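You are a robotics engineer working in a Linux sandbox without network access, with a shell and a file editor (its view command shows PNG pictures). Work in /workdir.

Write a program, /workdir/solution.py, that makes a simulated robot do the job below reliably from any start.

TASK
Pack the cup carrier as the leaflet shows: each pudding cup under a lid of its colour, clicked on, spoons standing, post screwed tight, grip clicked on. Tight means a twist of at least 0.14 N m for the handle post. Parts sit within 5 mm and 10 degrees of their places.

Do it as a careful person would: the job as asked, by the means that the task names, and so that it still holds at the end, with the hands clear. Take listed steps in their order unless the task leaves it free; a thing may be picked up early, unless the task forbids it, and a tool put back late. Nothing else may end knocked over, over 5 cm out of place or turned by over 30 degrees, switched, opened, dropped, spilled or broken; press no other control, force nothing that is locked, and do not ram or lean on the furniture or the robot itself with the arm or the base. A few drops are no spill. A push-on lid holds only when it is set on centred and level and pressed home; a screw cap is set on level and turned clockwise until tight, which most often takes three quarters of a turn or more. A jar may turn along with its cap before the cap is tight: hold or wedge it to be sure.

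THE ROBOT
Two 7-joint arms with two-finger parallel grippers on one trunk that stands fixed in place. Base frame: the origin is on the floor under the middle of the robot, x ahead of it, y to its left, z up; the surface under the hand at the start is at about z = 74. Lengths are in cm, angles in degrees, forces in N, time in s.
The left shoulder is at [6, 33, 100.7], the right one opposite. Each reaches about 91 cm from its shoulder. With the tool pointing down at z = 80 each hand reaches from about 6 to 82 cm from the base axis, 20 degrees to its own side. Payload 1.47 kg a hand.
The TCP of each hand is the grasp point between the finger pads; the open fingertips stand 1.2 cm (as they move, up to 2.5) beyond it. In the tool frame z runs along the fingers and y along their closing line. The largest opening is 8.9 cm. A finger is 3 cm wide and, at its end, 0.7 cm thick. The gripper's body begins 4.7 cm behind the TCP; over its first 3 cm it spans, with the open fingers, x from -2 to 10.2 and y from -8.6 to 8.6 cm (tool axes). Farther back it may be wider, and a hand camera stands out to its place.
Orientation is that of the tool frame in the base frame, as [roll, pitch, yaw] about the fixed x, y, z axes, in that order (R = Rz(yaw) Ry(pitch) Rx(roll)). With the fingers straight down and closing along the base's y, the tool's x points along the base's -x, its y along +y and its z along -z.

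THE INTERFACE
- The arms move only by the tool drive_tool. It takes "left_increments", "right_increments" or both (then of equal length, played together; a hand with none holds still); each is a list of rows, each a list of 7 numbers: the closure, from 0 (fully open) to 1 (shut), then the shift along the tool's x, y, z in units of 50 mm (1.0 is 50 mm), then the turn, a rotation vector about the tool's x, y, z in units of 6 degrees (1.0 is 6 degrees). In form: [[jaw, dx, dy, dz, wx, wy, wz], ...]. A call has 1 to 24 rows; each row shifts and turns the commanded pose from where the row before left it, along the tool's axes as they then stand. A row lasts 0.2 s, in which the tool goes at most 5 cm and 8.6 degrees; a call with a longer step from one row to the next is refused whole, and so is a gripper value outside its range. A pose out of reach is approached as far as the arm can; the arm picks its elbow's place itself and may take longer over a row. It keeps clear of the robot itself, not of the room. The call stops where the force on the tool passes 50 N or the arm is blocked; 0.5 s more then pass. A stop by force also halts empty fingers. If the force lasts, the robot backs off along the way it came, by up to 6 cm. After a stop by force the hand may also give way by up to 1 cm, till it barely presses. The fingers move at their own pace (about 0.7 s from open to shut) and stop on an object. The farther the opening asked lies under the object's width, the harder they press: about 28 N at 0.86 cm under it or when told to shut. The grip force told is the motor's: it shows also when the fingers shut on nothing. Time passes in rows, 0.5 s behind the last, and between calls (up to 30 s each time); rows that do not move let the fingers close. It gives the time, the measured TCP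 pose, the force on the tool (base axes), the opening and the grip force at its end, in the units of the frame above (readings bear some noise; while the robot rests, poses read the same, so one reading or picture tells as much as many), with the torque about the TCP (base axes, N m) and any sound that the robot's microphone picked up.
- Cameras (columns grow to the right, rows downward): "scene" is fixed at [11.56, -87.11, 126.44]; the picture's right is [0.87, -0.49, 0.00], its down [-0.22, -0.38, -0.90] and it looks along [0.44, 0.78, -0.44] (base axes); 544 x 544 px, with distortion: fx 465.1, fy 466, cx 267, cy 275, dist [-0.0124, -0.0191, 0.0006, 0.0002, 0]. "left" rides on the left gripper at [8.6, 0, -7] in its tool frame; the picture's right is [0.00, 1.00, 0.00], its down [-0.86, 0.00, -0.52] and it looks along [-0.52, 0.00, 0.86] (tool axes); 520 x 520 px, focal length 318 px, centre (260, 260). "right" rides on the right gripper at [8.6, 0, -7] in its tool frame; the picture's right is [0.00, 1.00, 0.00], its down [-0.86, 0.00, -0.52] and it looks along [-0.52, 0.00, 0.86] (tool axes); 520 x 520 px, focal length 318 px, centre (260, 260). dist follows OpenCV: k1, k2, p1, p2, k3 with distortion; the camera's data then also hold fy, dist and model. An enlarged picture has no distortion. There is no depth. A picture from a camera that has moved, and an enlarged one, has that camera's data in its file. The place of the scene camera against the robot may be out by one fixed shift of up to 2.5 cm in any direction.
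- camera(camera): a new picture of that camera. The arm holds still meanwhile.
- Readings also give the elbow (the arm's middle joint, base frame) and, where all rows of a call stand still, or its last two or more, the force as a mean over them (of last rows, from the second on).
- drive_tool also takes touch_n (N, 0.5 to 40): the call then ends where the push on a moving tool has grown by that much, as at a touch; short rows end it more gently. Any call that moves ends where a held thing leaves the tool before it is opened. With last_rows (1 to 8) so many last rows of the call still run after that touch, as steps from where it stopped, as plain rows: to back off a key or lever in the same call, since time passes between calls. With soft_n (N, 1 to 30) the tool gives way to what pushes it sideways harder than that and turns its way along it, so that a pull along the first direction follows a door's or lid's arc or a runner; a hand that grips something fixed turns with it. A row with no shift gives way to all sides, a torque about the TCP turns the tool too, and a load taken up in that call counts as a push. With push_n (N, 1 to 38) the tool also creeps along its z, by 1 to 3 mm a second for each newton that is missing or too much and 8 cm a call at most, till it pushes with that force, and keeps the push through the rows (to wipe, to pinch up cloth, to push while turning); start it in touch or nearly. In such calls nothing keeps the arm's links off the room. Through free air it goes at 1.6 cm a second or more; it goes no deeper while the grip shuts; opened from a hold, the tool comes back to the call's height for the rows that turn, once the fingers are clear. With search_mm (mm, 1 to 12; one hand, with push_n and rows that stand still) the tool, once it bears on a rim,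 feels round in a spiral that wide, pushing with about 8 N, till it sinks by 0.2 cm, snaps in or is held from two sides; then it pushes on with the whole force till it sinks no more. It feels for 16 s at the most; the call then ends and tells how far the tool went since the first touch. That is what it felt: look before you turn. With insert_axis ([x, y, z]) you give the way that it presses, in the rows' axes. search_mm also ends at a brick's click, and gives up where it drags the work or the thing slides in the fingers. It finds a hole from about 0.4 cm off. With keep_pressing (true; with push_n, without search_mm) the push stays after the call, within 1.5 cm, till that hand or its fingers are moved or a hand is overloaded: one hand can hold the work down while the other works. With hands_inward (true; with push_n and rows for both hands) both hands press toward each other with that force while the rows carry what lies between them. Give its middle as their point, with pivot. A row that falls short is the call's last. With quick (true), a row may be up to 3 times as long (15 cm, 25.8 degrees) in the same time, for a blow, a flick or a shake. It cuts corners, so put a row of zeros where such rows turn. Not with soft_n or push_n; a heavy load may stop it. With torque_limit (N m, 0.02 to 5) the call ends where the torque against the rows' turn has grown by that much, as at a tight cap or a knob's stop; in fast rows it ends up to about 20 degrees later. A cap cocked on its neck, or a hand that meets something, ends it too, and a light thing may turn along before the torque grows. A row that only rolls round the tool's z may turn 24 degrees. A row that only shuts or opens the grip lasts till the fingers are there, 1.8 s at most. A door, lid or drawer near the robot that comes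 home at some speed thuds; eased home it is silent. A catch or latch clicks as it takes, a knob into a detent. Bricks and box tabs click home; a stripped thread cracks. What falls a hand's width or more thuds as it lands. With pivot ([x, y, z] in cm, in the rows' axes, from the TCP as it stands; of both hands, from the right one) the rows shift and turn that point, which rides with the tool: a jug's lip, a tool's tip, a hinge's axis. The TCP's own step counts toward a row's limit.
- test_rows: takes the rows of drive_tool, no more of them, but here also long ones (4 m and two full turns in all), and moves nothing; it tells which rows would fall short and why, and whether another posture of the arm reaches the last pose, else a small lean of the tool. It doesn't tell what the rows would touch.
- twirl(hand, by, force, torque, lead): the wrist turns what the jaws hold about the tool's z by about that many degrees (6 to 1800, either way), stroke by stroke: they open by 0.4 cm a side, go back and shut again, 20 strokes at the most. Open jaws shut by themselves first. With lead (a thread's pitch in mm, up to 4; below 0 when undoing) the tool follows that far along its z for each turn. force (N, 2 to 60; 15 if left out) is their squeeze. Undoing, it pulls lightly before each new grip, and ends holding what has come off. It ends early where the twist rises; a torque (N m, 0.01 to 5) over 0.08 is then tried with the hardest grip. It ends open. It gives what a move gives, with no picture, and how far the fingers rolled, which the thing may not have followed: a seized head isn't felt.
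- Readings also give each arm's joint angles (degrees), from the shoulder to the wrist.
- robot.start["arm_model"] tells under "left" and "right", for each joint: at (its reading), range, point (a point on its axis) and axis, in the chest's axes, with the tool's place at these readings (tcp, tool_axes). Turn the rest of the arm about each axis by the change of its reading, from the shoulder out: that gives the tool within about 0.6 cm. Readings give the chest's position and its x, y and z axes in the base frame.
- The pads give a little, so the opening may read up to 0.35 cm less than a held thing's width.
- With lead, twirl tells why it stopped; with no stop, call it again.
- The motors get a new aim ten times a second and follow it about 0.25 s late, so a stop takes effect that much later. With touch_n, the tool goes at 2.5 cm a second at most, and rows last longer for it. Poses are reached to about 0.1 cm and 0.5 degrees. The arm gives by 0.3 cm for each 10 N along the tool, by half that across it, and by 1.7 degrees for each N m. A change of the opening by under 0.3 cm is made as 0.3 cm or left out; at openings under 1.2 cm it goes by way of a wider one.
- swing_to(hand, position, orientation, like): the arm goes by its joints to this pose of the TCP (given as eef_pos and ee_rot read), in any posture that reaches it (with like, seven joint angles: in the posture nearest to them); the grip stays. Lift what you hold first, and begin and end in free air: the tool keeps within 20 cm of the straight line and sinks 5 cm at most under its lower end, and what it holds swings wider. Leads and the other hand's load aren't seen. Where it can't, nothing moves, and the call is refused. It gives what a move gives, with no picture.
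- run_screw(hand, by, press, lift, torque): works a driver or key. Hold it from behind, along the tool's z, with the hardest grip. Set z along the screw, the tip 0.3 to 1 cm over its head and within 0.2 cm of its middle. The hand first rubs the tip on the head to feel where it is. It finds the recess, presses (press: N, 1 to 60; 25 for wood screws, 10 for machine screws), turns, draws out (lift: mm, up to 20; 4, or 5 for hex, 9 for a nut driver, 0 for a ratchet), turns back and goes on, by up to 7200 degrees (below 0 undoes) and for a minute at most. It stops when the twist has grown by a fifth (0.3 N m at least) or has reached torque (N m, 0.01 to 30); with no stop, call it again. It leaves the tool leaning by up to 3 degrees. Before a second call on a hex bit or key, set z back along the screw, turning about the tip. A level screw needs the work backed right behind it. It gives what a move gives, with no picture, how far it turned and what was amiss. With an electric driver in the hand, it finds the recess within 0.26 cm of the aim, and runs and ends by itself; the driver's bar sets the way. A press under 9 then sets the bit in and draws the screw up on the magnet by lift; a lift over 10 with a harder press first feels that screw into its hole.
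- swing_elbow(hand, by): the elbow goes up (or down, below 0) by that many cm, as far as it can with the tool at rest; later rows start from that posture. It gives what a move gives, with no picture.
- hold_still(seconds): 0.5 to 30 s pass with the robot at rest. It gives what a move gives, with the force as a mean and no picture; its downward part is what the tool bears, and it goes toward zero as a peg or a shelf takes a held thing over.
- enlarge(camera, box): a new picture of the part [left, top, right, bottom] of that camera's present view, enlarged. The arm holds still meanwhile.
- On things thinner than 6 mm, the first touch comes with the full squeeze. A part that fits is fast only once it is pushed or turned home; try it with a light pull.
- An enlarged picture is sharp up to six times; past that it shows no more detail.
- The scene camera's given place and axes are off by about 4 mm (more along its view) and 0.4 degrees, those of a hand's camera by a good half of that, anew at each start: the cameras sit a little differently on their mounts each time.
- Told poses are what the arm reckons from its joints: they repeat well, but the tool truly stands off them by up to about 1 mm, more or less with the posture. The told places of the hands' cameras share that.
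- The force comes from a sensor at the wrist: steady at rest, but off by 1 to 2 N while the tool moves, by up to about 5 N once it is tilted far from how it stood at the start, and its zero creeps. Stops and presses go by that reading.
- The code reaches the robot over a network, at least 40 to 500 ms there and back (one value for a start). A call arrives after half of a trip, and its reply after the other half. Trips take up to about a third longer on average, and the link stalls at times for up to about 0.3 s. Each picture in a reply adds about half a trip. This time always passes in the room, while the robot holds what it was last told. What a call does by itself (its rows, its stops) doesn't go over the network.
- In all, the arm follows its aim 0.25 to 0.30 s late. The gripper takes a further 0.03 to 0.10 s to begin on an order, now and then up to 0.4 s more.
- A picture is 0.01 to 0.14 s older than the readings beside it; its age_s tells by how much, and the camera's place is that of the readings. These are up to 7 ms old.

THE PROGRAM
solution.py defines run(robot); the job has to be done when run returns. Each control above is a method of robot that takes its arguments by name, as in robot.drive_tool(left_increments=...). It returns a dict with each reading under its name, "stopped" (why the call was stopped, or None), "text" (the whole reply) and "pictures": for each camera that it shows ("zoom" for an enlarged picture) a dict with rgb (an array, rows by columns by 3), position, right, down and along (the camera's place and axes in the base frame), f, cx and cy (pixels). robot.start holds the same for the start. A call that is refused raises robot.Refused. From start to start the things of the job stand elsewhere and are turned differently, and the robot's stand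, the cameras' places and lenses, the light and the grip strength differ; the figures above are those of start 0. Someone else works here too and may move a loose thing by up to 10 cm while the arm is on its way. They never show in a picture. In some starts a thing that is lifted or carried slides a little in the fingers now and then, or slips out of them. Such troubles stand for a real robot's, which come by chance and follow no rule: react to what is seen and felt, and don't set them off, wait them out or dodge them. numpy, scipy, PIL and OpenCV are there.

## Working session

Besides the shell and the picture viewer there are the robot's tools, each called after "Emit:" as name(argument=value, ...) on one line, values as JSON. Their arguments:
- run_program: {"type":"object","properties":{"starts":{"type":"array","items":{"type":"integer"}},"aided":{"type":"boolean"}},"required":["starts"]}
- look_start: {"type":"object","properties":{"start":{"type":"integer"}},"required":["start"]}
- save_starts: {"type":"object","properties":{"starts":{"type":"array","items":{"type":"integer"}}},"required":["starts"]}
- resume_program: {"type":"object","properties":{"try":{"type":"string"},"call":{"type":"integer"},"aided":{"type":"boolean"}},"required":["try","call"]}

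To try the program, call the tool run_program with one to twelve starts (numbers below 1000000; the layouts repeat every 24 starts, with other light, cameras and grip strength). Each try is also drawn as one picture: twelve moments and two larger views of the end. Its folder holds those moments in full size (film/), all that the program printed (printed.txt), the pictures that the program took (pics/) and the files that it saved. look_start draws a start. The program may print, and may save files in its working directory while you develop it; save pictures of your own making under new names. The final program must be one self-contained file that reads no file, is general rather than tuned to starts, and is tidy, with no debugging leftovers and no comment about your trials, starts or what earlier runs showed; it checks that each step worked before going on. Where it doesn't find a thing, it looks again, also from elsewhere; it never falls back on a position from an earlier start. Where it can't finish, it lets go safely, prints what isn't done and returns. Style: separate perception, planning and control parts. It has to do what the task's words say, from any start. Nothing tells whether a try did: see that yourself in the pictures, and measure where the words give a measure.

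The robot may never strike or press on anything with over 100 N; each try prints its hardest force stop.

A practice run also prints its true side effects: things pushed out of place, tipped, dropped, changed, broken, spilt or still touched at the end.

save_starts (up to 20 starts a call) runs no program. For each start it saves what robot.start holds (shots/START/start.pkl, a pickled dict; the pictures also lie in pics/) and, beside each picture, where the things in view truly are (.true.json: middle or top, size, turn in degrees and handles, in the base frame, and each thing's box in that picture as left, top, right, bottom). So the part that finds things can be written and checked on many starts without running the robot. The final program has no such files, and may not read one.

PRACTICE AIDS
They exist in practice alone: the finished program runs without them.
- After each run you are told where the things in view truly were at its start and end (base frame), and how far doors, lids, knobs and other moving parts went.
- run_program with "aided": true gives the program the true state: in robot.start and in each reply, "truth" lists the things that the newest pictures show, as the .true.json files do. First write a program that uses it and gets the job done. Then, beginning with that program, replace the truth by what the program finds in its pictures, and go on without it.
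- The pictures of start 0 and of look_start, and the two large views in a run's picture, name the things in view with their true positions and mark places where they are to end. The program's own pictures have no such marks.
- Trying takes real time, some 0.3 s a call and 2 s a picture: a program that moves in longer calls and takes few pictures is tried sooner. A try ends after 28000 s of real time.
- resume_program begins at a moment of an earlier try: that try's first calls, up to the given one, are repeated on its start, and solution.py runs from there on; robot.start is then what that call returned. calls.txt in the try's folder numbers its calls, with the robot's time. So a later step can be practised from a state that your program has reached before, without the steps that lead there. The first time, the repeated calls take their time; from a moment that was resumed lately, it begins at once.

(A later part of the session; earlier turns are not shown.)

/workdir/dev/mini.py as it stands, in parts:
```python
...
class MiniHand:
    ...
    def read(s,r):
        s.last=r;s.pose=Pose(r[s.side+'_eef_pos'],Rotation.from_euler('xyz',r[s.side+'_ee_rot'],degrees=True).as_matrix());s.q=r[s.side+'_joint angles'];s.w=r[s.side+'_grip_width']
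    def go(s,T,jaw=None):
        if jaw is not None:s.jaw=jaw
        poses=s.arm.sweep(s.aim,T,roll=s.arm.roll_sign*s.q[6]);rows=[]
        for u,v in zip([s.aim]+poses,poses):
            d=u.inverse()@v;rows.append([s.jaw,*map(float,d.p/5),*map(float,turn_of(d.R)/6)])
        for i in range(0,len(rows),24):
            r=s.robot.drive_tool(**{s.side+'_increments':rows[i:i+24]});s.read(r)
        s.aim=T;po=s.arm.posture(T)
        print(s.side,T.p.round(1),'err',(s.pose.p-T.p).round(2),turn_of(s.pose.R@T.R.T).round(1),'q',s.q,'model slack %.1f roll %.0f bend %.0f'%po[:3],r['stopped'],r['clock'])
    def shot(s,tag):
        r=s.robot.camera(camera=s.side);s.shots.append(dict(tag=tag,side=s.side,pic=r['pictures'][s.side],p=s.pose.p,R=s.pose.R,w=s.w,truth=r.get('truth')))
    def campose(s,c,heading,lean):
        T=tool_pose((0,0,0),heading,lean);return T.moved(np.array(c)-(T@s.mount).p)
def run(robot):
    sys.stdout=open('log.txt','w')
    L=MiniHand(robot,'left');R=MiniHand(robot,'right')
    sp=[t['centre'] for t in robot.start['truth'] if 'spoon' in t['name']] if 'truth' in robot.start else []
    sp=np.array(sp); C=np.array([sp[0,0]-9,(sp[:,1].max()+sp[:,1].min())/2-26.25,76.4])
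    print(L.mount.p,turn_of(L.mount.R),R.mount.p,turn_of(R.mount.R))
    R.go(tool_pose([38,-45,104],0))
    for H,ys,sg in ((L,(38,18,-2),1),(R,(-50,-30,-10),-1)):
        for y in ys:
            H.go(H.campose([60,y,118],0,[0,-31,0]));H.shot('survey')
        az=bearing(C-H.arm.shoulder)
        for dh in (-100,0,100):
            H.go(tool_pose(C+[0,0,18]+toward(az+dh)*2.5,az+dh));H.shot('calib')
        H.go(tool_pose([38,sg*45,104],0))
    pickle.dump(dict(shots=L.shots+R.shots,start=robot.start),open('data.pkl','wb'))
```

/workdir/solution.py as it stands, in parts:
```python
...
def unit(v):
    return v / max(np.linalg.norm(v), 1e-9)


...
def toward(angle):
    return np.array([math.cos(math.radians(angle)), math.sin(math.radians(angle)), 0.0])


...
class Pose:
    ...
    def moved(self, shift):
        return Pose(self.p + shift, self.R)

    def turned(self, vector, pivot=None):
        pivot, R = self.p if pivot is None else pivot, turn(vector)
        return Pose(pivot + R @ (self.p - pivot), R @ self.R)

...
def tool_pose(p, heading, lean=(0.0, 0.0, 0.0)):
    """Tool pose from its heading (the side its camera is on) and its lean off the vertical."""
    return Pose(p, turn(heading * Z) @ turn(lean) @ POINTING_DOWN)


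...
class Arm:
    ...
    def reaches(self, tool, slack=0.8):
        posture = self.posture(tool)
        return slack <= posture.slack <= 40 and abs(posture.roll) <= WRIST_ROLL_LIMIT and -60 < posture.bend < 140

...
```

View /workdir/view/a.png

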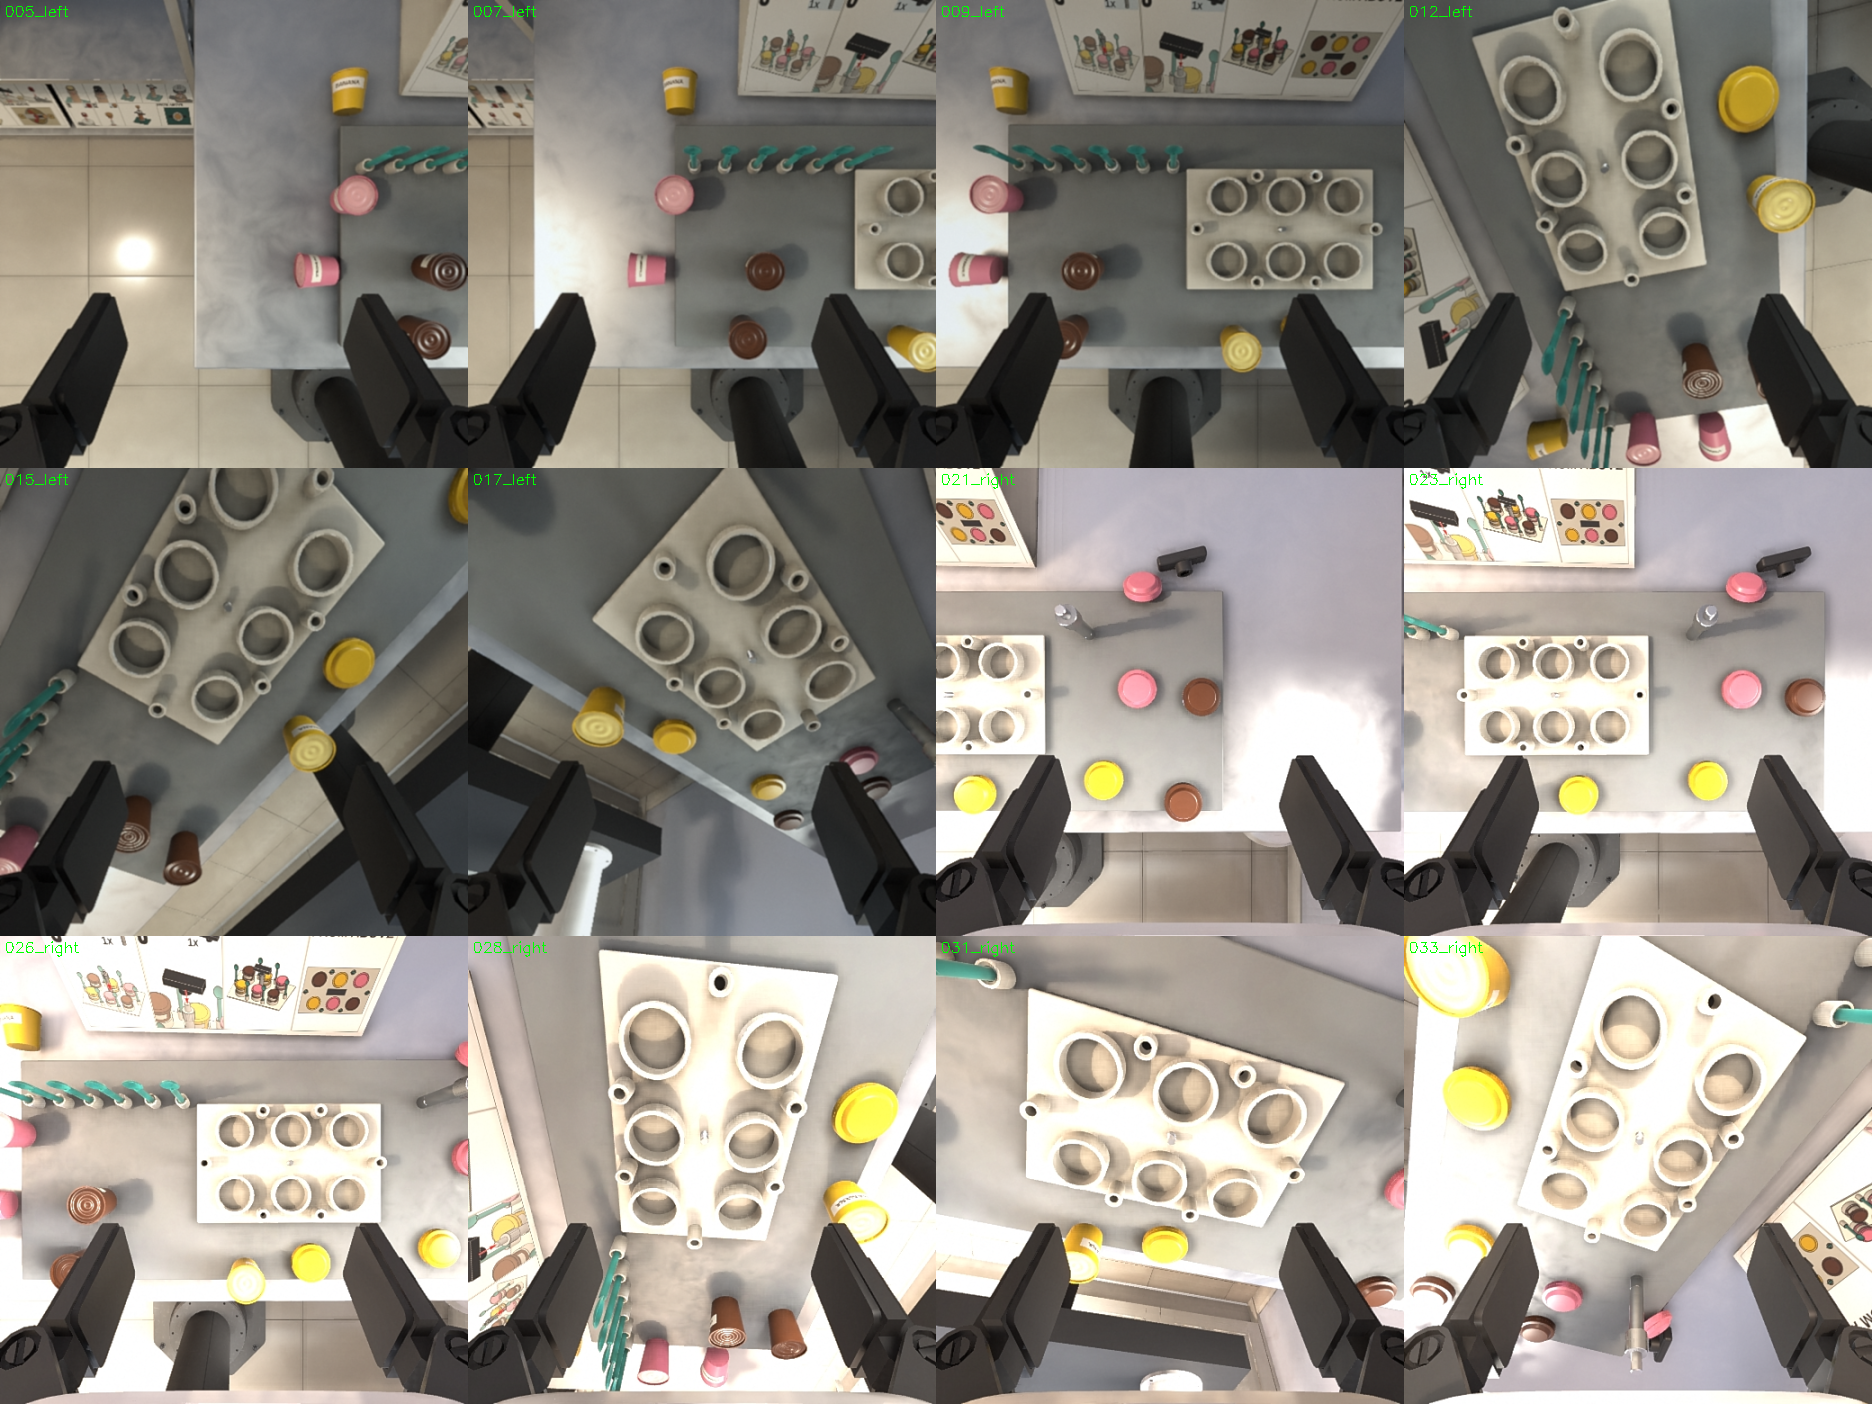

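```bash
cd /workdir/dev; python3 - <<'E'
s=open('mini.py').read()
s=s.replace("""        s.aim=T;po""","""        if np.linalg.norm(s.pose.p-T.p)>.5: print(r['text'])
        s.aim=T if np.linalg.norm(s.pose.p-T.p)<.5 else s.pose;po""")
s=s.replace("""        for dh in (-100,0,100):
            H.go(tool_pose(C+[0,0,18]+toward(az+dh)*2.5,az+dh));H.shot('calib')
""","""        for dh in (-115,0,115):
            for lean in range(0,45,5):
                T=tool_pose((0,0,0),az+dh).turned(-lean*toward(az+90));cam=T@H.mount
                T=T.moved(C-cam.p-29*cam.R@unit(np.array([0,-.1,1])))
                if H.arm.reaches(T,2.0):break
            H.go(T);H.shot('calib')
""")
s=s.replace("for H,ys,sg in ((L,(38,18,-2),1),(R,(-50,-30,-10),-1)):","for H,ys,sg in ((L,C[1]+np.array([42,26,10]),1),(R,C[1]-np.array([38,22,6]),-1)):")
s=s.replace("H.campose([60,y,118]","H.campose([C[0]-1,y,118]")
open('mini.py','w').write(s)
E
cat src/00*.py src/10*.py src/20*.py mini.py > ../solution.py
```

```text
(no output)
```

Emit:
run_program(starts=[0,1,2,3,4,5,6,7,8,10,12,13], aided=true)

```text
start 0: the program ran to its end; ended at 53 s after 27 calls; force stops 0; side effects: none; picture: runs/008_start0/film.png
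truly, at the start (base frame, cm): yellow pudding cup middle [49.9, 9.4, 78.1], turned -87.0 degrees; teal sundae spoon middle [70.0, 29.0, 81.1], turned -90.0 degrees; pink pudding cup middle [60.7, 13.2, 78.1], turned -120.0 degrees; teal sundae spoon middle [70.0, 24.7, 81.1], turned -90.0 degrees; brown pudding cup middle [44.0, 18.1, 78.1], turned -85.0 degrees; teal sundae spoon middle [70.0, 20.4, 81.1], turned -90.0 degrees; brown pudding cup middle [74.9, 30.6, 78.1], turned 15.0 degrees; teal sundae spoon middle [70.0, 16.1, 81.1], turned -90.0 degrees; yellow pudding cup middle [58.9, 24.3, 78.1], turned 56.0 degrees; teal sundae spoon middle [70.0, 11.8, 81.1], turned -90.0 degrees; pink pudding cup middle [45.0, -4.3, 78.1], turned 88.0 degrees; teal sundae spoon middle [70.0, 7.5, 81.1], turned -90.0 degrees; yellow cup lid middle [58.5, -26.5, 76.4], turned -90.0 degrees; pink cup lid middle [44.4, -35.7, 76.4], turned -67.0 degrees; brown cup lid middle [76.3, -42.4, 76.4], turned 27.0 degrees; brown cup lid middle [56.6, -48.6, 76.1], turned -178.0 degrees
truly, at the end (base frame, cm): yellow pudding cup middle [49.9, 9.4, 78.1], turned -87.0 degrees; teal sundae spoon middle [70.0, 29.0, 81.1], turned -90.0 degrees; pink pudding cup middle [60.7, 13.2, 78.1], turned -120.0 degrees; teal sundae spoon middle [70.0, 24.7, 81.1], turned -90.0 degrees; brown pudding cup middle [44.0, 18.1, 78.1], turned -85.0 degrees; teal sundae spoon middle [70.0, 20.4, 81.1], turned -90.0 degrees; brown pudding cup middle [74.9, 30.6, 78.1], turned 15.0 degrees; yellow pudding cup middle [58.9, 24.3, 78.1], turned 56.0 degrees; pink pudding cup middle [45.0, -4.3, 78.1], turned 88.0 degrees; teal sundae spoon middle [70.0, 7.5, 81.1], turned -90.0 degrees; yellow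 cup lid middle [58.5, -26.5, 76.4], turned -90.0 degrees; pink cup lid middle [44.4, -35.7, 76.4], turned -67.0 degrees; brown cup lid middle [76.3, -42.4, 76.4], turned 27.0 degrees; brown cup lid middle [56.6, -48.6, 76.1], turned -178.0 degrees; yellow cup lid middle [46.7, -14.8, 76.4], turned 119.0 degrees; pink cup lid middle [67.0, -48.5, 76.2], turned -110.0 degrees

start 1: the program ran to its end; ended at 52 s after 27 calls; force stops 0; side effects: none; picture: runs/008_start1/film.png
truly, at the start (base frame, cm): yellow pudding cup middle [57.3, 23.6, 78.1], turned -84.0 degrees; teal sundae spoon middle [75.0, 34.0, 81.1], turned -90.0 degrees; pink pudding cup middle [56.1, 16.0, 78.1], turned 122.0 degrees; teal sundae spoon middle [75.0, 29.7, 81.1], turned -90.0 degrees; brown pudding cup middle [55.5, 34.8, 78.1], turned 168.0 degrees; teal sundae spoon middle [75.0, 25.4, 81.1], turned -90.0 degrees; brown pudding cup middle [86.3, 31.8, 76.2], turned 82.0 degrees; teal sundae spoon middle [75.0, 21.1, 81.1], turned -90.0 degrees; yellow pudding cup middle [68.0, 33.1, 78.1], turned 135.0 degrees; teal sundae spoon middle [75.0, 16.8, 81.1], turned -90.0 degrees; pink pudding cup middle [50.0, 7.8, 78.1], turned 72.0 degrees; teal sundae spoon middle [75.0, 12.5, 81.1], turned -90.0 degrees; yellow cup lid middle [63.5, -21.5, 76.4], turned -90.0 degrees; pink cup lid middle [54.0, -30.2, 76.4], turned -90.0 degrees; brown cup lid middle [63.5, -38.9, 76.4], turned -90.0 degrees; brown cup lid middle [55.4, -23.1, 76.4], turned 95.0 degrees
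truly, at the end (base frame, cm): yellow pudding cup middle [57.3, 23.6, 78.1], turned -84.0 degrees; teal sundae spoon middle [75.0, 34.0, 81.1], turned -90.0 degrees; pink pudding cup middle [56.1, 16.0, 78.1], turned 122.0 degrees; teal sundae spoon middle [75.0, 29.7, 81.1], turned -90.0 degrees; brown pudding cup middle [55.5, 34.8, 78.1], turned 168.0 degrees; teal sundae spoon middle [75.0, 25.4, 81.1], turned -90.0 degrees; brown pudding cup middle [86.3, 31.8, 76.2], turned 82.0 degrees; teal sundae spoon middle [75.0, 21.1, 81.1], turned -90.0 degrees; yellow pudding cup middle [68.0, 33.1, 78.1], turned 135.0 degrees; teal sundae spoon middle [75.0, 16.8, 81.1], turned -90.0 degrees; pink pudding cup middle [50.0, 7.8, 78.1], turned 72.0 degrees; teal sundae spoon middle [75.0, 12.5, 81.1], turned -90.0 degrees; yellow cup lid middle [63.5, -21.5, 76.4], turned -90.0 degrees; pink cup lid middle [54.0, -30.2, 76.4], turned -90.0 degrees; brown cup lid middle [63.5, -38.9, 76.4], turned -90.0 degrees; brown cup lid middle [55.4, -23.1, 76.4], turned 95.0 degrees

start 2: the program ran to its end; ended at 52 s after 27 calls; force stops 0; side effects: none; picture: runs/008_start2/film.png
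truly, at the start (base frame, cm): yellow pudding cup middle [46.6, 36.8, 78.1], turned -78.0 degrees; teal sundae spoon middle [70.0, 39.0, 81.1], turned -90.0 degrees; pink pudding cup middle [61.0, 25.9, 78.1], turned 93.0 degrees; teal sundae spoon middle [70.0, 34.7, 81.1], turned -90.0 degrees; brown pudding cup middle [75.0, 39.2, 78.1], turned 4.0 degrees; teal sundae spoon middle [70.0, 30.4, 81.1], turned -90.0 degrees; brown pudding cup middle [46.2, 12.3, 78.1], turned 70.0 degrees; teal sundae spoon middle [70.0, 26.1, 81.1], turned -90.0 degrees; yellow pudding cup middle [61.8, 40.9, 78.1], turned 26.0 degrees; teal sundae spoon middle [70.0, 21.8, 81.1], turned -90.0 degrees; pink pudding cup middle [49.9, 26.2, 78.1], turned 77.0 degrees; teal sundae spoon middle [70.0, 17.5, 81.1], turned -90.0 degrees; yellow cup lid middle [62.3, -16.6, 76.4], turned -91.0 degrees; pink cup lid middle [44.3, -21.1, 76.4], turned 139.0 degrees; brown cup lid middle [58.0, -38.7, 76.1], turned -155.0 degrees; brown cup lid middle [70.5, -28.1, 76.4], turned -165.0 degrees
truly, at the end (base frame, cm): yellow pudding cup middle [46.6, 36.8, 78.1], turned -78.0 degrees; teal sundae spoon middle [70.0, 39.0, 81.1], turned -90.0 degrees; pink pudding cup middle [61.0, 25.9, 78.1], turned 93.0 degrees; teal sundae spoon middle [70.0, 34.7, 81.1], turned -90.0 degrees; brown pudding cup middle [75.0, 39.2, 78.1], turned 4.0 degrees; teal sundae spoon middle [70.0, 30.4, 81.1], turned -90.0 degrees; brown pudding cup middle [46.2, 12.3, 78.1], turned 70.0 degrees; teal sundae spoon middle [70.0, 26.1, 81.1], turned -90.0 degrees; yellow pudding cup middle [61.8, 40.9, 78.1], turned 26.0 degrees; teal sundae spoon middle [70.0, 21.8, 81.1], turned -90.0 degrees; pink pudding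 cup middle [49.9, 26.2, 78.1], turned 77.0 degrees; teal sundae spoon middle [70.0, 17.5, 81.1], turned -90.0 degrees; yellow cup lid middle [62.3, -16.6, 76.4], turned -91.0 degrees; pink cup lid middle [44.3, -21.1, 76.4], turned 139.0 degrees; brown cup lid middle [58.0, -38.7, 76.1], turned -155.0 degrees; brown cup lid middle [70.5, -28.1, 76.4], turned -165.0 degrees

start 3: the program ran to its end; ended at 55 s after 27 calls; force stops 0; side effects: none; picture: runs/008_start3/film.png
truly, at the start (base frame, cm): yellow pudding cup middle [54.0, 19.0, 78.1], turned -90.0 degrees; teal sundae spoon middle [75.0, 29.0, 81.1], turned -90.0 degrees; pink pudding cup middle [62.0, 10.3, 78.1], turned -114.0 degrees; teal sundae spoon middle [75.0, 24.7, 81.1], turned -90.0 degrees; brown pudding cup middle [51.9, 36.6, 76.2], turned 12.0 degrees; teal sundae spoon middle [75.0, 20.4, 81.1], turned -90.0 degrees; brown pudding cup middle [85.2, 21.7, 76.2], turned -91.0 degrees; teal sundae spoon middle [75.0, 16.1, 81.1], turned -90.0 degrees; yellow pudding cup middle [65.1, 23.0, 78.1], turned -145.0 degrees; teal sundae spoon middle [75.0, 11.8, 81.1], turned -90.0 degrees; pink pudding cup middle [52.5, 5.3, 78.1], turned -119.0 degrees; teal sundae spoon middle [75.0, 7.5, 81.1], turned -90.0 degrees; yellow cup lid middle [49.3, -3.7, 76.4], turned -92.0 degrees; pink cup lid middle [65.2, -45.6, 76.4], turned 154.0 degrees; brown cup lid middle [53.0, -43.9, 76.4], turned 125.0 degrees; brown cup lid middle [82.2, -44.7, 76.1], turned -24.0 degrees
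truly, at the end (base frame, cm): yellow pudding cup middle [54.0, 19.0, 78.1], turned -90.0 degrees; teal sundae spoon middle [75.0, 29.0, 81.1], turned -90.0 degrees; pink pudding cup middle [62.0, 10.3, 78.1], turned -114.0 degrees; teal sundae spoon middle [75.0, 24.7, 81.1], turned -90.0 degrees; brown pudding cup middle [51.9, 36.6, 76.2], turned 12.0 degrees; teal sundae spoon middle [75.0, 20.4, 81.1], turned -90.0 degrees; brown pudding cup middle [85.2, 21.7, 76.2], turned -91.0 degrees; teal sundae spoon middle [75.0, 16.1, 81.1], turned -90.0 degrees; yellow pudding cup middle [65.1, 23.0, 78.1], turned -145.0 degrees; pink pudding cup middle [52.5, 5.3, 78.1], turned -119.0 degrees; teal sundae spoon middle [75.0, 7.5, 81.1], turned -90.0 degrees; yellow cup lid middle [49.3, -3.7, 76.4], turned -92.0 degrees; pink cup lid middle [65.2, -45.6, 76.4], turned 154.0 degrees; brown cup lid middle [53.0, -43.9, 76.4], turned 125.0 degrees; brown cup lid middle [82.2, -44.7, 76.1], turned -24.0 degrees; yellow cup lid middle [51.2, -13.9, 76.4], turned 39.0 degrees

start 4: the program ran to its end; ended at 54 s after 27 calls; force stops 0; side effects: none; picture: runs/008_start4/film.png
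truly, at the start (base frame, cm): yellow pudding cup middle [64.9, 14.1, 78.1], turned 179.0 degrees; teal sundae spoon middle [70.0, 24.0, 81.1], turned -90.0 degrees; pink pudding cup middle [44.4, -2.6, 78.1], turned 102.0 degrees; teal sundae spoon middle [70.0, 19.7, 81.1], turned -90.0 degrees; brown pudding cup middle [44.2, 23.1, 78.1], turned 55.0 degrees; teal sundae spoon middle [70.0, 15.4, 81.1], turned -90.0 degrees; brown pudding cup middle [65.6, 26.9, 78.1], turned -85.0 degrees; teal sundae spoon middle [70.0, 11.1, 81.1], turned -90.0 degrees; yellow pudding cup middle [75.4, 26.2, 78.1], turned 137.0 degrees; teal sundae spoon middle [70.0, 6.8, 81.1], turned -90.0 degrees; pink pudding cup middle [46.3, -14.0, 78.1], turned -135.0 degrees; teal sundae spoon middle [70.0, 2.5, 81.1], turned -90.0 degrees; yellow cup lid middle [73.7, -39.7, 76.4], turned 141.0 degrees; pink cup lid middle [47.1, -43.2, 76.4], turned 162.0 degrees; brown cup lid middle [60.9, -43.7, 76.4], turned 178.0 degrees; brown cup lid middle [44.9, -52.1, 76.2], turned 156.0 degrees
truly, at the end (base frame, cm): yellow pudding cup middle [64.9, 14.1, 78.1], turned 179.0 degrees; teal sundae spoon middle [70.0, 24.0, 81.1], turned -90.0 degrees; pink pudding cup middle [44.4, -2.6, 78.1], turned 102.0 degrees; teal sundae spoon middle [70.0, 19.7, 81.1], turned -90.0 degrees; brown pudding cup middle [44.2, 23.1, 78.1], turned 55.0 degrees; teal sundae spoon middle [70.0, 15.4, 81.1], turned -90.0 degrees; brown pudding cup middle [65.6, 26.9, 78.1], turned -85.0 degrees; teal sundae spoon middle [70.0, 11.1, 81.1], turned -90.0 degrees; yellow pudding cup middle [75.4, 26.2, 78.1], turned 137.0 degrees; teal sundae spoon middle [70.0, 6.8, 81.1], turned -90.0 degrees;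 pink pudding cup middle [46.3, -14.0, 78.1], turned -135.0 degrees; teal sundae spoon middle [70.0, 2.5, 81.1], turned -90.0 degrees; yellow cup lid middle [73.7, -39.7, 76.4], turned 141.0 degrees; pink cup lid middle [47.1, -43.2, 76.4], turned 162.0 degrees; brown cup lid middle [60.9, -43.7, 76.4], turned 178.0 degrees; brown cup lid middle [44.9, -52.1, 76.2], turned 156.0 degrees

start 5: the program ran to its end; ended at 50 s after 27 calls; force stops 0; side effects: none; picture: runs/008_start5/film.png
truly, at the start (base frame, cm): yellow pudding cup middle [80.9, 34.0, 76.3], turned 88.0 degrees; teal sundae spoon middle [70.0, 39.0, 81.1], turned -90.0 degrees; pink pudding cup middle [64.5, 21.3, 78.1], turned -13.0 degrees; teal sundae spoon middle [70.0, 34.7, 81.1], turned -90.0 degrees; brown pudding cup middle [46.2, 39.9, 78.1], turned 85.0 degrees; teal sundae spoon middle [70.0, 30.4, 81.1], turned -90.0 degrees; brown pudding cup middle [54.0, 29.2, 78.1], turned -36.0 degrees; teal sundae spoon middle [70.0, 26.1, 81.1], turned -90.0 degrees; yellow pudding cup middle [56.6, 37.8, 78.1], turned -53.0 degrees; teal sundae spoon middle [70.0, 21.8, 81.1], turned -90.0 degrees; pink pudding cup middle [65.2, 29.6, 78.1], turned 94.0 degrees; teal sundae spoon middle [70.0, 17.5, 81.1], turned -90.0 degrees; yellow cup lid middle [64.0, -23.4, 76.4], turned -168.0 degrees; pink cup lid middle [44.3, -37.1, 76.1], turned 174.0 degrees; brown cup lid middle [74.1, -33.8, 76.4], turned 163.0 degrees; brown cup lid middle [48.9, -17.2, 76.4], turned 121.0 degrees
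truly, at the end (base frame, cm): yellow pudding cup middle [80.9, 34.0, 76.3], turned 88.0 degrees; teal sundae spoon middle [70.0, 39.0, 81.1], turned -90.0 degrees; pink pudding cup middle [64.5, 21.3, 78.1], turned -13.0 degrees; teal sundae spoon middle [70.0, 34.7, 81.1], turned -90.0 degrees; brown pudding cup middle [46.2, 39.9, 78.1], turned 85.0 degrees; teal sundae spoon middle [70.0, 30.4, 81.1], turned -90.0 degrees; brown pudding cup middle [54.0, 29.2, 78.1], turned -36.0 degrees; teal sundae spoon middle [70.0, 26.1, 81.1], turned -90.0 degrees; yellow pudding cup middle [56.6, 37.8, 78.1], turned -53.0 degrees; teal sundae spoon middle [70.0, 21.8, 81.1], turned -90.0 degrees; pink pudding cup middle [65.2, 29.6, 78.1], turned 94.0 degrees; teal sundae spoon middle [70.0, 17.5, 81.1], turned -90.0 degrees; yellow cup lid middle [64.0, -23.4, 76.4], turned -168.0 degrees; pink cup lid middle [44.3, -37.1, 76.1], turned 174.0 degrees; brown cup lid middle [74.1, -33.8, 76.4], turned 163.0 degrees; brown cup lid middle [48.9, -17.2, 76.4], turned 121.0 degrees

start 6: the program ran to its end; ended at 50 s after 27 calls; force stops 0; side effects: none; picture: runs/008_start6/film.png
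truly, at the start (base frame, cm): yellow pudding cup middle [64.3, 31.1, 78.1], turned -156.0 degrees; teal sundae spoon middle [75.0, 29.0, 81.1], turned -90.0 degrees; pink pudding cup middle [49.6, 2.2, 78.1], turned 64.0 degrees; teal sundae spoon middle [75.0, 24.7, 81.1], turned -90.0 degrees; brown pudding cup middle [53.1, 22.4, 78.1], turned -174.0 degrees; teal sundae spoon middle [75.0, 20.4, 81.1], turned -90.0 degrees; brown pudding cup middle [66.3, 17.2, 78.1], turned 105.0 degrees; teal sundae spoon middle [75.0, 16.1, 81.1], turned -90.0 degrees; yellow pudding cup middle [87.3, 24.2, 76.3], turned 101.0 degrees; teal sundae spoon middle [75.0, 11.8, 81.1], turned -90.0 degrees; pink pudding cup middle [57.2, 13.5, 78.1], turned 38.0 degrees; teal sundae spoon middle [75.0, 7.5, 81.1], turned -90.0 degrees; yellow cup lid middle [50.8, -17.0, 76.4], turned 62.0 degrees; pink cup lid middle [57.5, -34.9, 76.4], turned -35.0 degrees; brown cup lid middle [62.0, -44.1, 76.4], turned -164.0 degrees; brown cup lid middle [51.2, -25.8, 76.4], turned -105.0 degrees
truly, at the end (base frame, cm): yellow pudding cup middle [64.3, 31.1, 78.1], turned -156.0 degrees; teal sundae spoon middle [75.0, 29.0, 81.1], turned -90.0 degrees; pink pudding cup middle [49.6, 2.2, 78.1], turned 64.0 degrees; teal sundae spoon middle [75.0, 24.7, 81.1], turned -90.0 degrees; brown pudding cup middle [53.1, 22.4, 78.1], turned -174.0 degrees; teal sundae spoon middle [75.0, 20.4, 81.1], turned -90.0 degrees; brown pudding cup middle [66.3, 17.2, 78.1], turned 105.0 degrees; teal sundae spoon middle [75.0, 16.1, 81.1], turned -90.0 degrees; yellow pudding cup middle [87.3, 24.2, 76.3], turned 101.0 degrees; teal sundae spoon middle [75.0, 11.8, 81.1], turned -90.0 degrees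; pink pudding cup middle [57.2, 13.5, 78.1], turned 38.0 degrees; teal sundae spoon middle [75.0, 7.5, 81.1], turned -90.0 degrees; yellow cup lid middle [50.8, -17.0, 76.4], turned 62.0 degrees; pink cup lid middle [57.5, -34.9, 76.4], turned -35.0 degrees; brown cup lid middle [62.0, -44.1, 76.4], turned -164.0 degrees; brown cup lid middle [51.2, -25.8, 76.4], turned -105.0 degrees

start 7: the program ran to its end; ended at 53 s after 27 calls; force stops 0; side effects: none; picture: runs/008_start7/film.png
truly, at the start (base frame, cm): yellow pudding cup middle [59.8, 1.8, 78.1], turned 167.0 degrees; teal sundae spoon middle [70.0, 19.0, 81.1], turned -90.0 degrees; pink pudding cup middle [80.8, 20.8, 76.2], turned 87.0 degrees; teal sundae spoon middle [70.0, 14.7, 81.1], turned -90.0 degrees; brown pudding cup middle [50.7, 13.8, 78.1], turned -52.0 degrees; teal sundae spoon middle [70.0, 10.4, 81.1], turned -90.0 degrees; brown pudding cup middle [58.5, 9.0, 78.1], turned -90.0 degrees; teal sundae spoon middle [70.0, 6.1, 81.1], turned -90.0 degrees; yellow pudding cup middle [59.5, 21.0, 78.1], turned -134.0 degrees; teal sundae spoon middle [70.0, 1.8, 81.1], turned -90.0 degrees; pink pudding cup middle [45.4, 0.7, 78.1], turned 124.0 degrees; teal sundae spoon middle [70.0, -2.5, 81.1], turned -90.0 degrees; yellow cup lid middle [58.5, -36.5, 76.4], turned -90.0 degrees; pink cup lid middle [59.5, -45.4, 76.4], turned 93.0 degrees; brown cup lid middle [73.0, -58.6, 76.1], turned 108.0 degrees; brown cup lid middle [47.2, -46.7, 76.4], turned -114.0 degrees
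truly, at the end (base frame, cm): yellow pudding cup middle [59.8, 1.8, 78.1], turned 167.0 degrees; teal sundae spoon middle [70.0, 19.0, 81.1], turned -90.0 degrees; pink pudding cup middle [80.8, 20.8, 76.2], turned 87.0 degrees; teal sundae spoon middle [70.0, 14.7, 81.1], turned -90.0 degrees; brown pudding cup middle [50.7, 13.8, 78.1], turned -52.0 degrees; teal sundae spoon middle [70.0, 10.4, 81.1], turned -90.0 degrees; brown pudding cup middle [58.5, 9.0, 78.1], turned -90.0 degrees; teal sundae spoon middle [70.0, 6.1, 81.1], turned -90.0 degrees; yellow pudding cup middle [59.5, 21.0, 78.1], turned -134.0 degrees; teal sundae spoon middle [70.0, 1.8, 81.1], turned -90.0 degrees; pink pudding cup middle [45.4, 0.7, 78.1], turned 124.0 degrees; teal sundae spoon middle [70.0, -2.5, 81.1], turned -90.0 degrees; yellow cup lid middle [58.5, -36.5, 76.4], turned -90.0 degrees; pink cup lid middle [59.5, -45.4, 76.4], turned 93.0 degrees; brown cup lid middle [73.0, -58.6, 76.1], turned 108.0 degrees; brown cup lid middle [47.2, -46.7, 76.4], turned -114.0 degrees

start 8: the program ran to its end; ended at 54 s after 27 calls; force stops 0; side effects: none; picture: runs/008_start8/film.png
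truly, at the start (base frame, cm): yellow pudding cup middle [51.9, -8.6, 78.1], turned -169.0 degrees; teal sundae spoon middle [75.0, 29.0, 81.1], turned -90.0 degrees; pink pudding cup middle [70.2, 26.9, 78.1], turned 95.0 degrees; teal sundae spoon middle [75.0, 24.7, 81.1], turned -90.0 degrees; brown pudding cup middle [54.0, 27.5, 78.1], turned -90.0 degrees; teal sundae spoon middle [75.0, 20.4, 81.1], turned -90.0 degrees; brown pudding cup middle [65.0, 19.9, 78.1], turned 85.0 degrees; teal sundae spoon middle [75.0, 16.1, 81.1], turned -90.0 degrees; yellow pudding cup middle [63.5, 27.5, 78.1], turned -90.0 degrees; teal sundae spoon middle [75.0, 11.8, 81.1], turned -90.0 degrees; pink pudding cup middle [51.9, 13.2, 78.1], turned -10.0 degrees; teal sundae spoon middle [75.0, 7.5, 81.1], turned -90.0 degrees; yellow cup lid middle [78.3, -34.4, 76.4], turned -110.0 degrees; pink cup lid middle [47.7, -36.3, 76.1], turned 84.0 degrees; brown cup lid middle [62.0, -43.0, 76.4], turned 0.0 degrees; brown cup lid middle [65.2, -31.7, 76.4], turned -172.0 degrees
truly, at the end (base frame, cm): yellow pudding cup middle [51.9, -8.6, 78.1], turned -169.0 degrees; teal sundae spoon middle [75.0, 29.0, 81.1], turned -90.0 degrees; pink pudding cup middle [70.2, 26.9, 78.1], turned 95.0 degrees; teal sundae spoon middle [75.0, 24.7, 81.1], turned -90.0 degrees; brown pudding cup middle [54.0, 27.5, 78.1], turned -90.0 degrees; teal sundae spoon middle [75.0, 20.4, 81.1], turned -90.0 degrees; brown pudding cup middle [65.0, 19.9, 78.1], turned 85.0 degrees; teal sundae spoon middle [75.0, 16.1, 81.1], turned -90.0 degrees; yellow pudding cup middle [63.5, 27.5, 78.1], turned -90.0 degrees; teal sundae spoon middle [75.0, 11.8, 81.1], turned -90.0 degrees; pink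 pudding cup middle [51.9, 13.2, 78.1], turned -10.0 degrees; teal sundae spoon middle [75.0, 7.5, 81.1], turned -90.0 degrees; yellow cup lid middle [78.3, -34.4, 76.4], turned -110.0 degrees; pink cup lid middle [47.7, -36.3, 76.1], turned 84.0 degrees; brown cup lid middle [62.0, -43.0, 76.4], turned 0.0 degrees; brown cup lid middle [65.2, -31.7, 76.4], turned -172.0 degrees

start 10: the program ran to its end; ended at 54 s after 27 calls; force stops 0; side effects: none; picture: runs/008_start10/film.png
truly, at the start (base frame, cm): yellow pudding cup middle [68.0, 17.1, 78.1], turned 2.0 degrees; teal sundae spoon middle [75.0, 34.0, 81.1], turned -90.0 degrees; pink pudding cup middle [49.8, 4.7, 78.1], turned 117.0 degrees; teal sundae spoon middle [75.0, 29.7, 81.1], turned -90.0 degrees; brown pudding cup middle [51.4, 23.6, 78.1], turned 45.0 degrees; teal sundae spoon middle [75.0, 25.4, 81.1], turned -90.0 degrees; brown pudding cup middle [60.6, 25.4, 78.1], turned -11.0 degrees; teal sundae spoon middle [75.0, 21.1, 81.1], turned -90.0 degrees; yellow pudding cup middle [86.3, 34.8, 76.3], turned -100.0 degrees; teal sundae spoon middle [75.0, 16.8, 81.1], turned -90.0 degrees; pink pudding cup middle [57.3, 35.3, 78.1], turned -163.0 degrees; teal sundae spoon middle [75.0, 12.5, 81.1], turned -90.0 degrees; yellow cup lid middle [52.9, -31.1, 76.4], turned 103.0 degrees; pink cup lid middle [47.8, -11.4, 76.1], turned -112.0 degrees; brown cup lid middle [62.5, -23.3, 76.4], turned 8.0 degrees; brown cup lid middle [73.3, -44.1, 76.0], turned -109.0 degrees
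truly, at the end (base frame, cm): yellow pudding cup middle [68.0, 17.1, 78.1], turned 2.0 degrees; teal sundae spoon middle [75.0, 34.0, 81.1], turned -90.0 degrees; pink pudding cup middle [49.8, 4.7, 78.1], turned 117.0 degrees; teal sundae spoon middle [75.0, 29.7, 81.1], turned -90.0 degrees; brown pudding cup middle [51.4, 23.6, 78.1], turned 45.0 degrees; teal sundae spoon middle [75.0, 25.4, 81.1], turned -90.0 degrees; brown pudding cup middle [60.6, 25.4, 78.1], turned -11.0 degrees; teal sundae spoon middle [75.0, 21.1, 81.1], turned -90.0 degrees; yellow pudding cup middle [86.3, 34.8, 76.3], turned -100.0 degrees; pink pudding cup middle [57.3, 35.3, 78.1], turned -163.0 degrees; teal sundae spoon middle [75.0, 12.5, 81.1], turned -90.0 degrees; yellow cup lid middle [52.9, -31.1, 76.4], turned 103.0 degrees; pink cup lid middle [47.8, -11.4, 76.1], turned -112.0 degrees; brown cup lid middle [62.5, -23.3, 76.4], turned 8.0 degrees; brown cup lid middle [73.3, -44.1, 76.0], turned -109.0 degrees; yellow cup lid middle [47.9, -20.3, 76.2], turned -17.0 degrees

start 12: the program ran to its end; ended at 52 s after 27 calls; force stops 0; side effects: none; picture: runs/008_start12/film.png
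truly, at the start (base frame, cm): yellow pudding cup middle [60.3, 24.8, 78.1], turned 19.0 degrees; teal sundae spoon middle [70.0, 39.0, 81.1], turned -90.0 degrees; pink pudding cup middle [46.0, 20.7, 78.1], turned 62.0 degrees; teal sundae spoon middle [70.0, 34.7, 81.1], turned -90.0 degrees; brown pudding cup middle [49.0, 37.5, 78.1], turned -90.0 degrees; teal sundae spoon middle [70.0, 30.4, 81.1], turned -90.0 degrees; brown pudding cup middle [76.0, 46.9, 76.2], turned -5.0 degrees; teal sundae spoon middle [70.0, 26.1, 81.1], turned -90.0 degrees; yellow pudding cup middle [58.9, 40.3, 78.1], turned 134.0 degrees; teal sundae spoon middle [70.0, 21.8, 81.1], turned -90.0 degrees; pink pudding cup middle [46.2, 5.9, 78.1], turned -154.0 degrees; teal sundae spoon middle [70.0, 17.5, 81.1], turned -90.0 degrees; yellow cup lid middle [44.1, -5.2, 76.4], turned -37.0 degrees; pink cup lid middle [42.7, -27.4, 76.0], turned -167.0 degrees; brown cup lid middle [62.9, -21.9, 76.4], turned 170.0 degrees; brown cup lid middle [50.6, -36.9, 76.4], turned 96.0 degrees
truly, at the end (base frame, cm): yellow pudding cup middle [60.3, 24.8, 78.1], turned 19.0 degrees; teal sundae spoon middle [70.0, 39.0, 81.1], turned -90.0 degrees; pink pudding cup middle [46.0, 20.7, 78.1], turned 62.0 degrees; teal sundae spoon middle [70.0, 34.7, 81.1], turned -90.0 degrees; brown pudding cup middle [49.0, 37.5, 78.1], turned -90.0 degrees; teal sundae spoon middle [70.0, 30.4, 81.1], turned -90.0 degrees; brown pudding cup middle [76.0, 46.9, 76.2], turned -5.0 degrees; teal sundae spoon middle [70.0, 26.1, 81.1], turned -90.0 degrees; yellow pudding cup middle [58.9, 40.3, 78.1], turned 134.0 degrees; teal sundae spoon middle [70.0, 21.8, 81.1], turned -90.0 degrees; pink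 pudding cup middle [46.2, 5.9, 78.1], turned -154.0 degrees; teal sundae spoon middle [70.0, 17.5, 81.1], turned -90.0 degrees; yellow cup lid middle [44.1, -5.2, 76.4], turned -37.0 degrees; pink cup lid middle [42.7, -27.4, 76.0], turned -167.0 degrees; brown cup lid middle [62.9, -21.9, 76.4], turned 170.0 degrees; brown cup lid middle [50.6, -36.9, 76.4], turned 96.0 degrees

start 13: the program ran to its end; ended at 59 s after 27 calls; force stops 0; side effects: none; picture: runs/008_start13/film.png
truly, at the start (base frame, cm): yellow pudding cup middle [80.7, 21.2, 76.2], turned -93.0 degrees; teal sundae spoon middle [70.0, 19.0, 81.1], turned -90.0 degrees; pink pudding cup middle [55.0, 25.9, 76.2], turned 1.0 degrees; teal sundae spoon middle [70.0, 14.7, 81.1], turned -90.0 degrees; brown pudding cup middle [46.4, 11.9, 78.1], turned -129.0 degrees; teal sundae spoon middle [70.0, 10.4, 81.1], turned -90.0 degrees; brown pudding cup middle [55.4, 9.6, 78.1], turned 107.0 degrees; teal sundae spoon middle [70.0, 6.1, 81.1], turned -90.0 degrees; yellow pudding cup middle [44.9, -11.5, 78.1], turned 28.0 degrees; teal sundae spoon middle [70.0, 1.8, 81.1], turned -90.0 degrees; pink pudding cup middle [65.4, 21.6, 78.1], turned 169.0 degrees; teal sundae spoon middle [70.0, -2.5, 81.1], turned -90.0 degrees; yellow cup lid middle [46.3, -21.2, 76.4], turned -108.0 degrees; pink cup lid middle [77.1, -45.9, 76.2], turned 179.0 degrees; brown cup lid middle [60.6, -54.6, 76.4], turned 105.0 degrees; brown cup lid middle [45.1, -51.9, 76.4], turned -96.0 degrees
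truly, at the end (base frame, cm): yellow pudding cup middle [80.7, 21.2, 76.2], turned -93.0 degrees; teal sundae spoon middle [70.0, 19.0, 81.1], turned -90.0 degrees; pink pudding cup middle [55.0, 25.9, 76.2], turned 1.0 degrees; teal sundae spoon middle [70.0, 14.7, 81.1], turned -90.0 degrees; brown pudding cup middle [46.4, 11.9, 78.1], turned -129.0 degrees; teal sundae spoon middle [70.0, 10.4, 81.1], turned -90.0 degrees; brown pudding cup middle [55.4, 9.6, 78.1], turned 107.0 degrees; teal sundae spoon middle [70.0, 6.1, 81.1], turned -90.0 degrees; yellow pudding cup middle [44.9, -11.5, 78.1], turned 28.0 degrees; teal sundae spoon middle [70.0, 1.8, 81.1], turned -90.0 degrees; pink pudding cup middle [65.4, 21.6, 78.1], turned 169.0 degrees; teal sundae spoon middle [70.0, -2.5, 81.1], turned -90.0 degrees; yellow cup lid middle [46.3, -21.2, 76.4], turned -108.0 degrees; pink cup lid middle [77.1, -45.9, 76.2], turned 179.0 degrees; brown cup lid middle [60.6, -54.6, 76.4], turned 105.0 degrees; brown cup lid middle [45.1, -51.9, 76.4], turned -96.0 degrees
```

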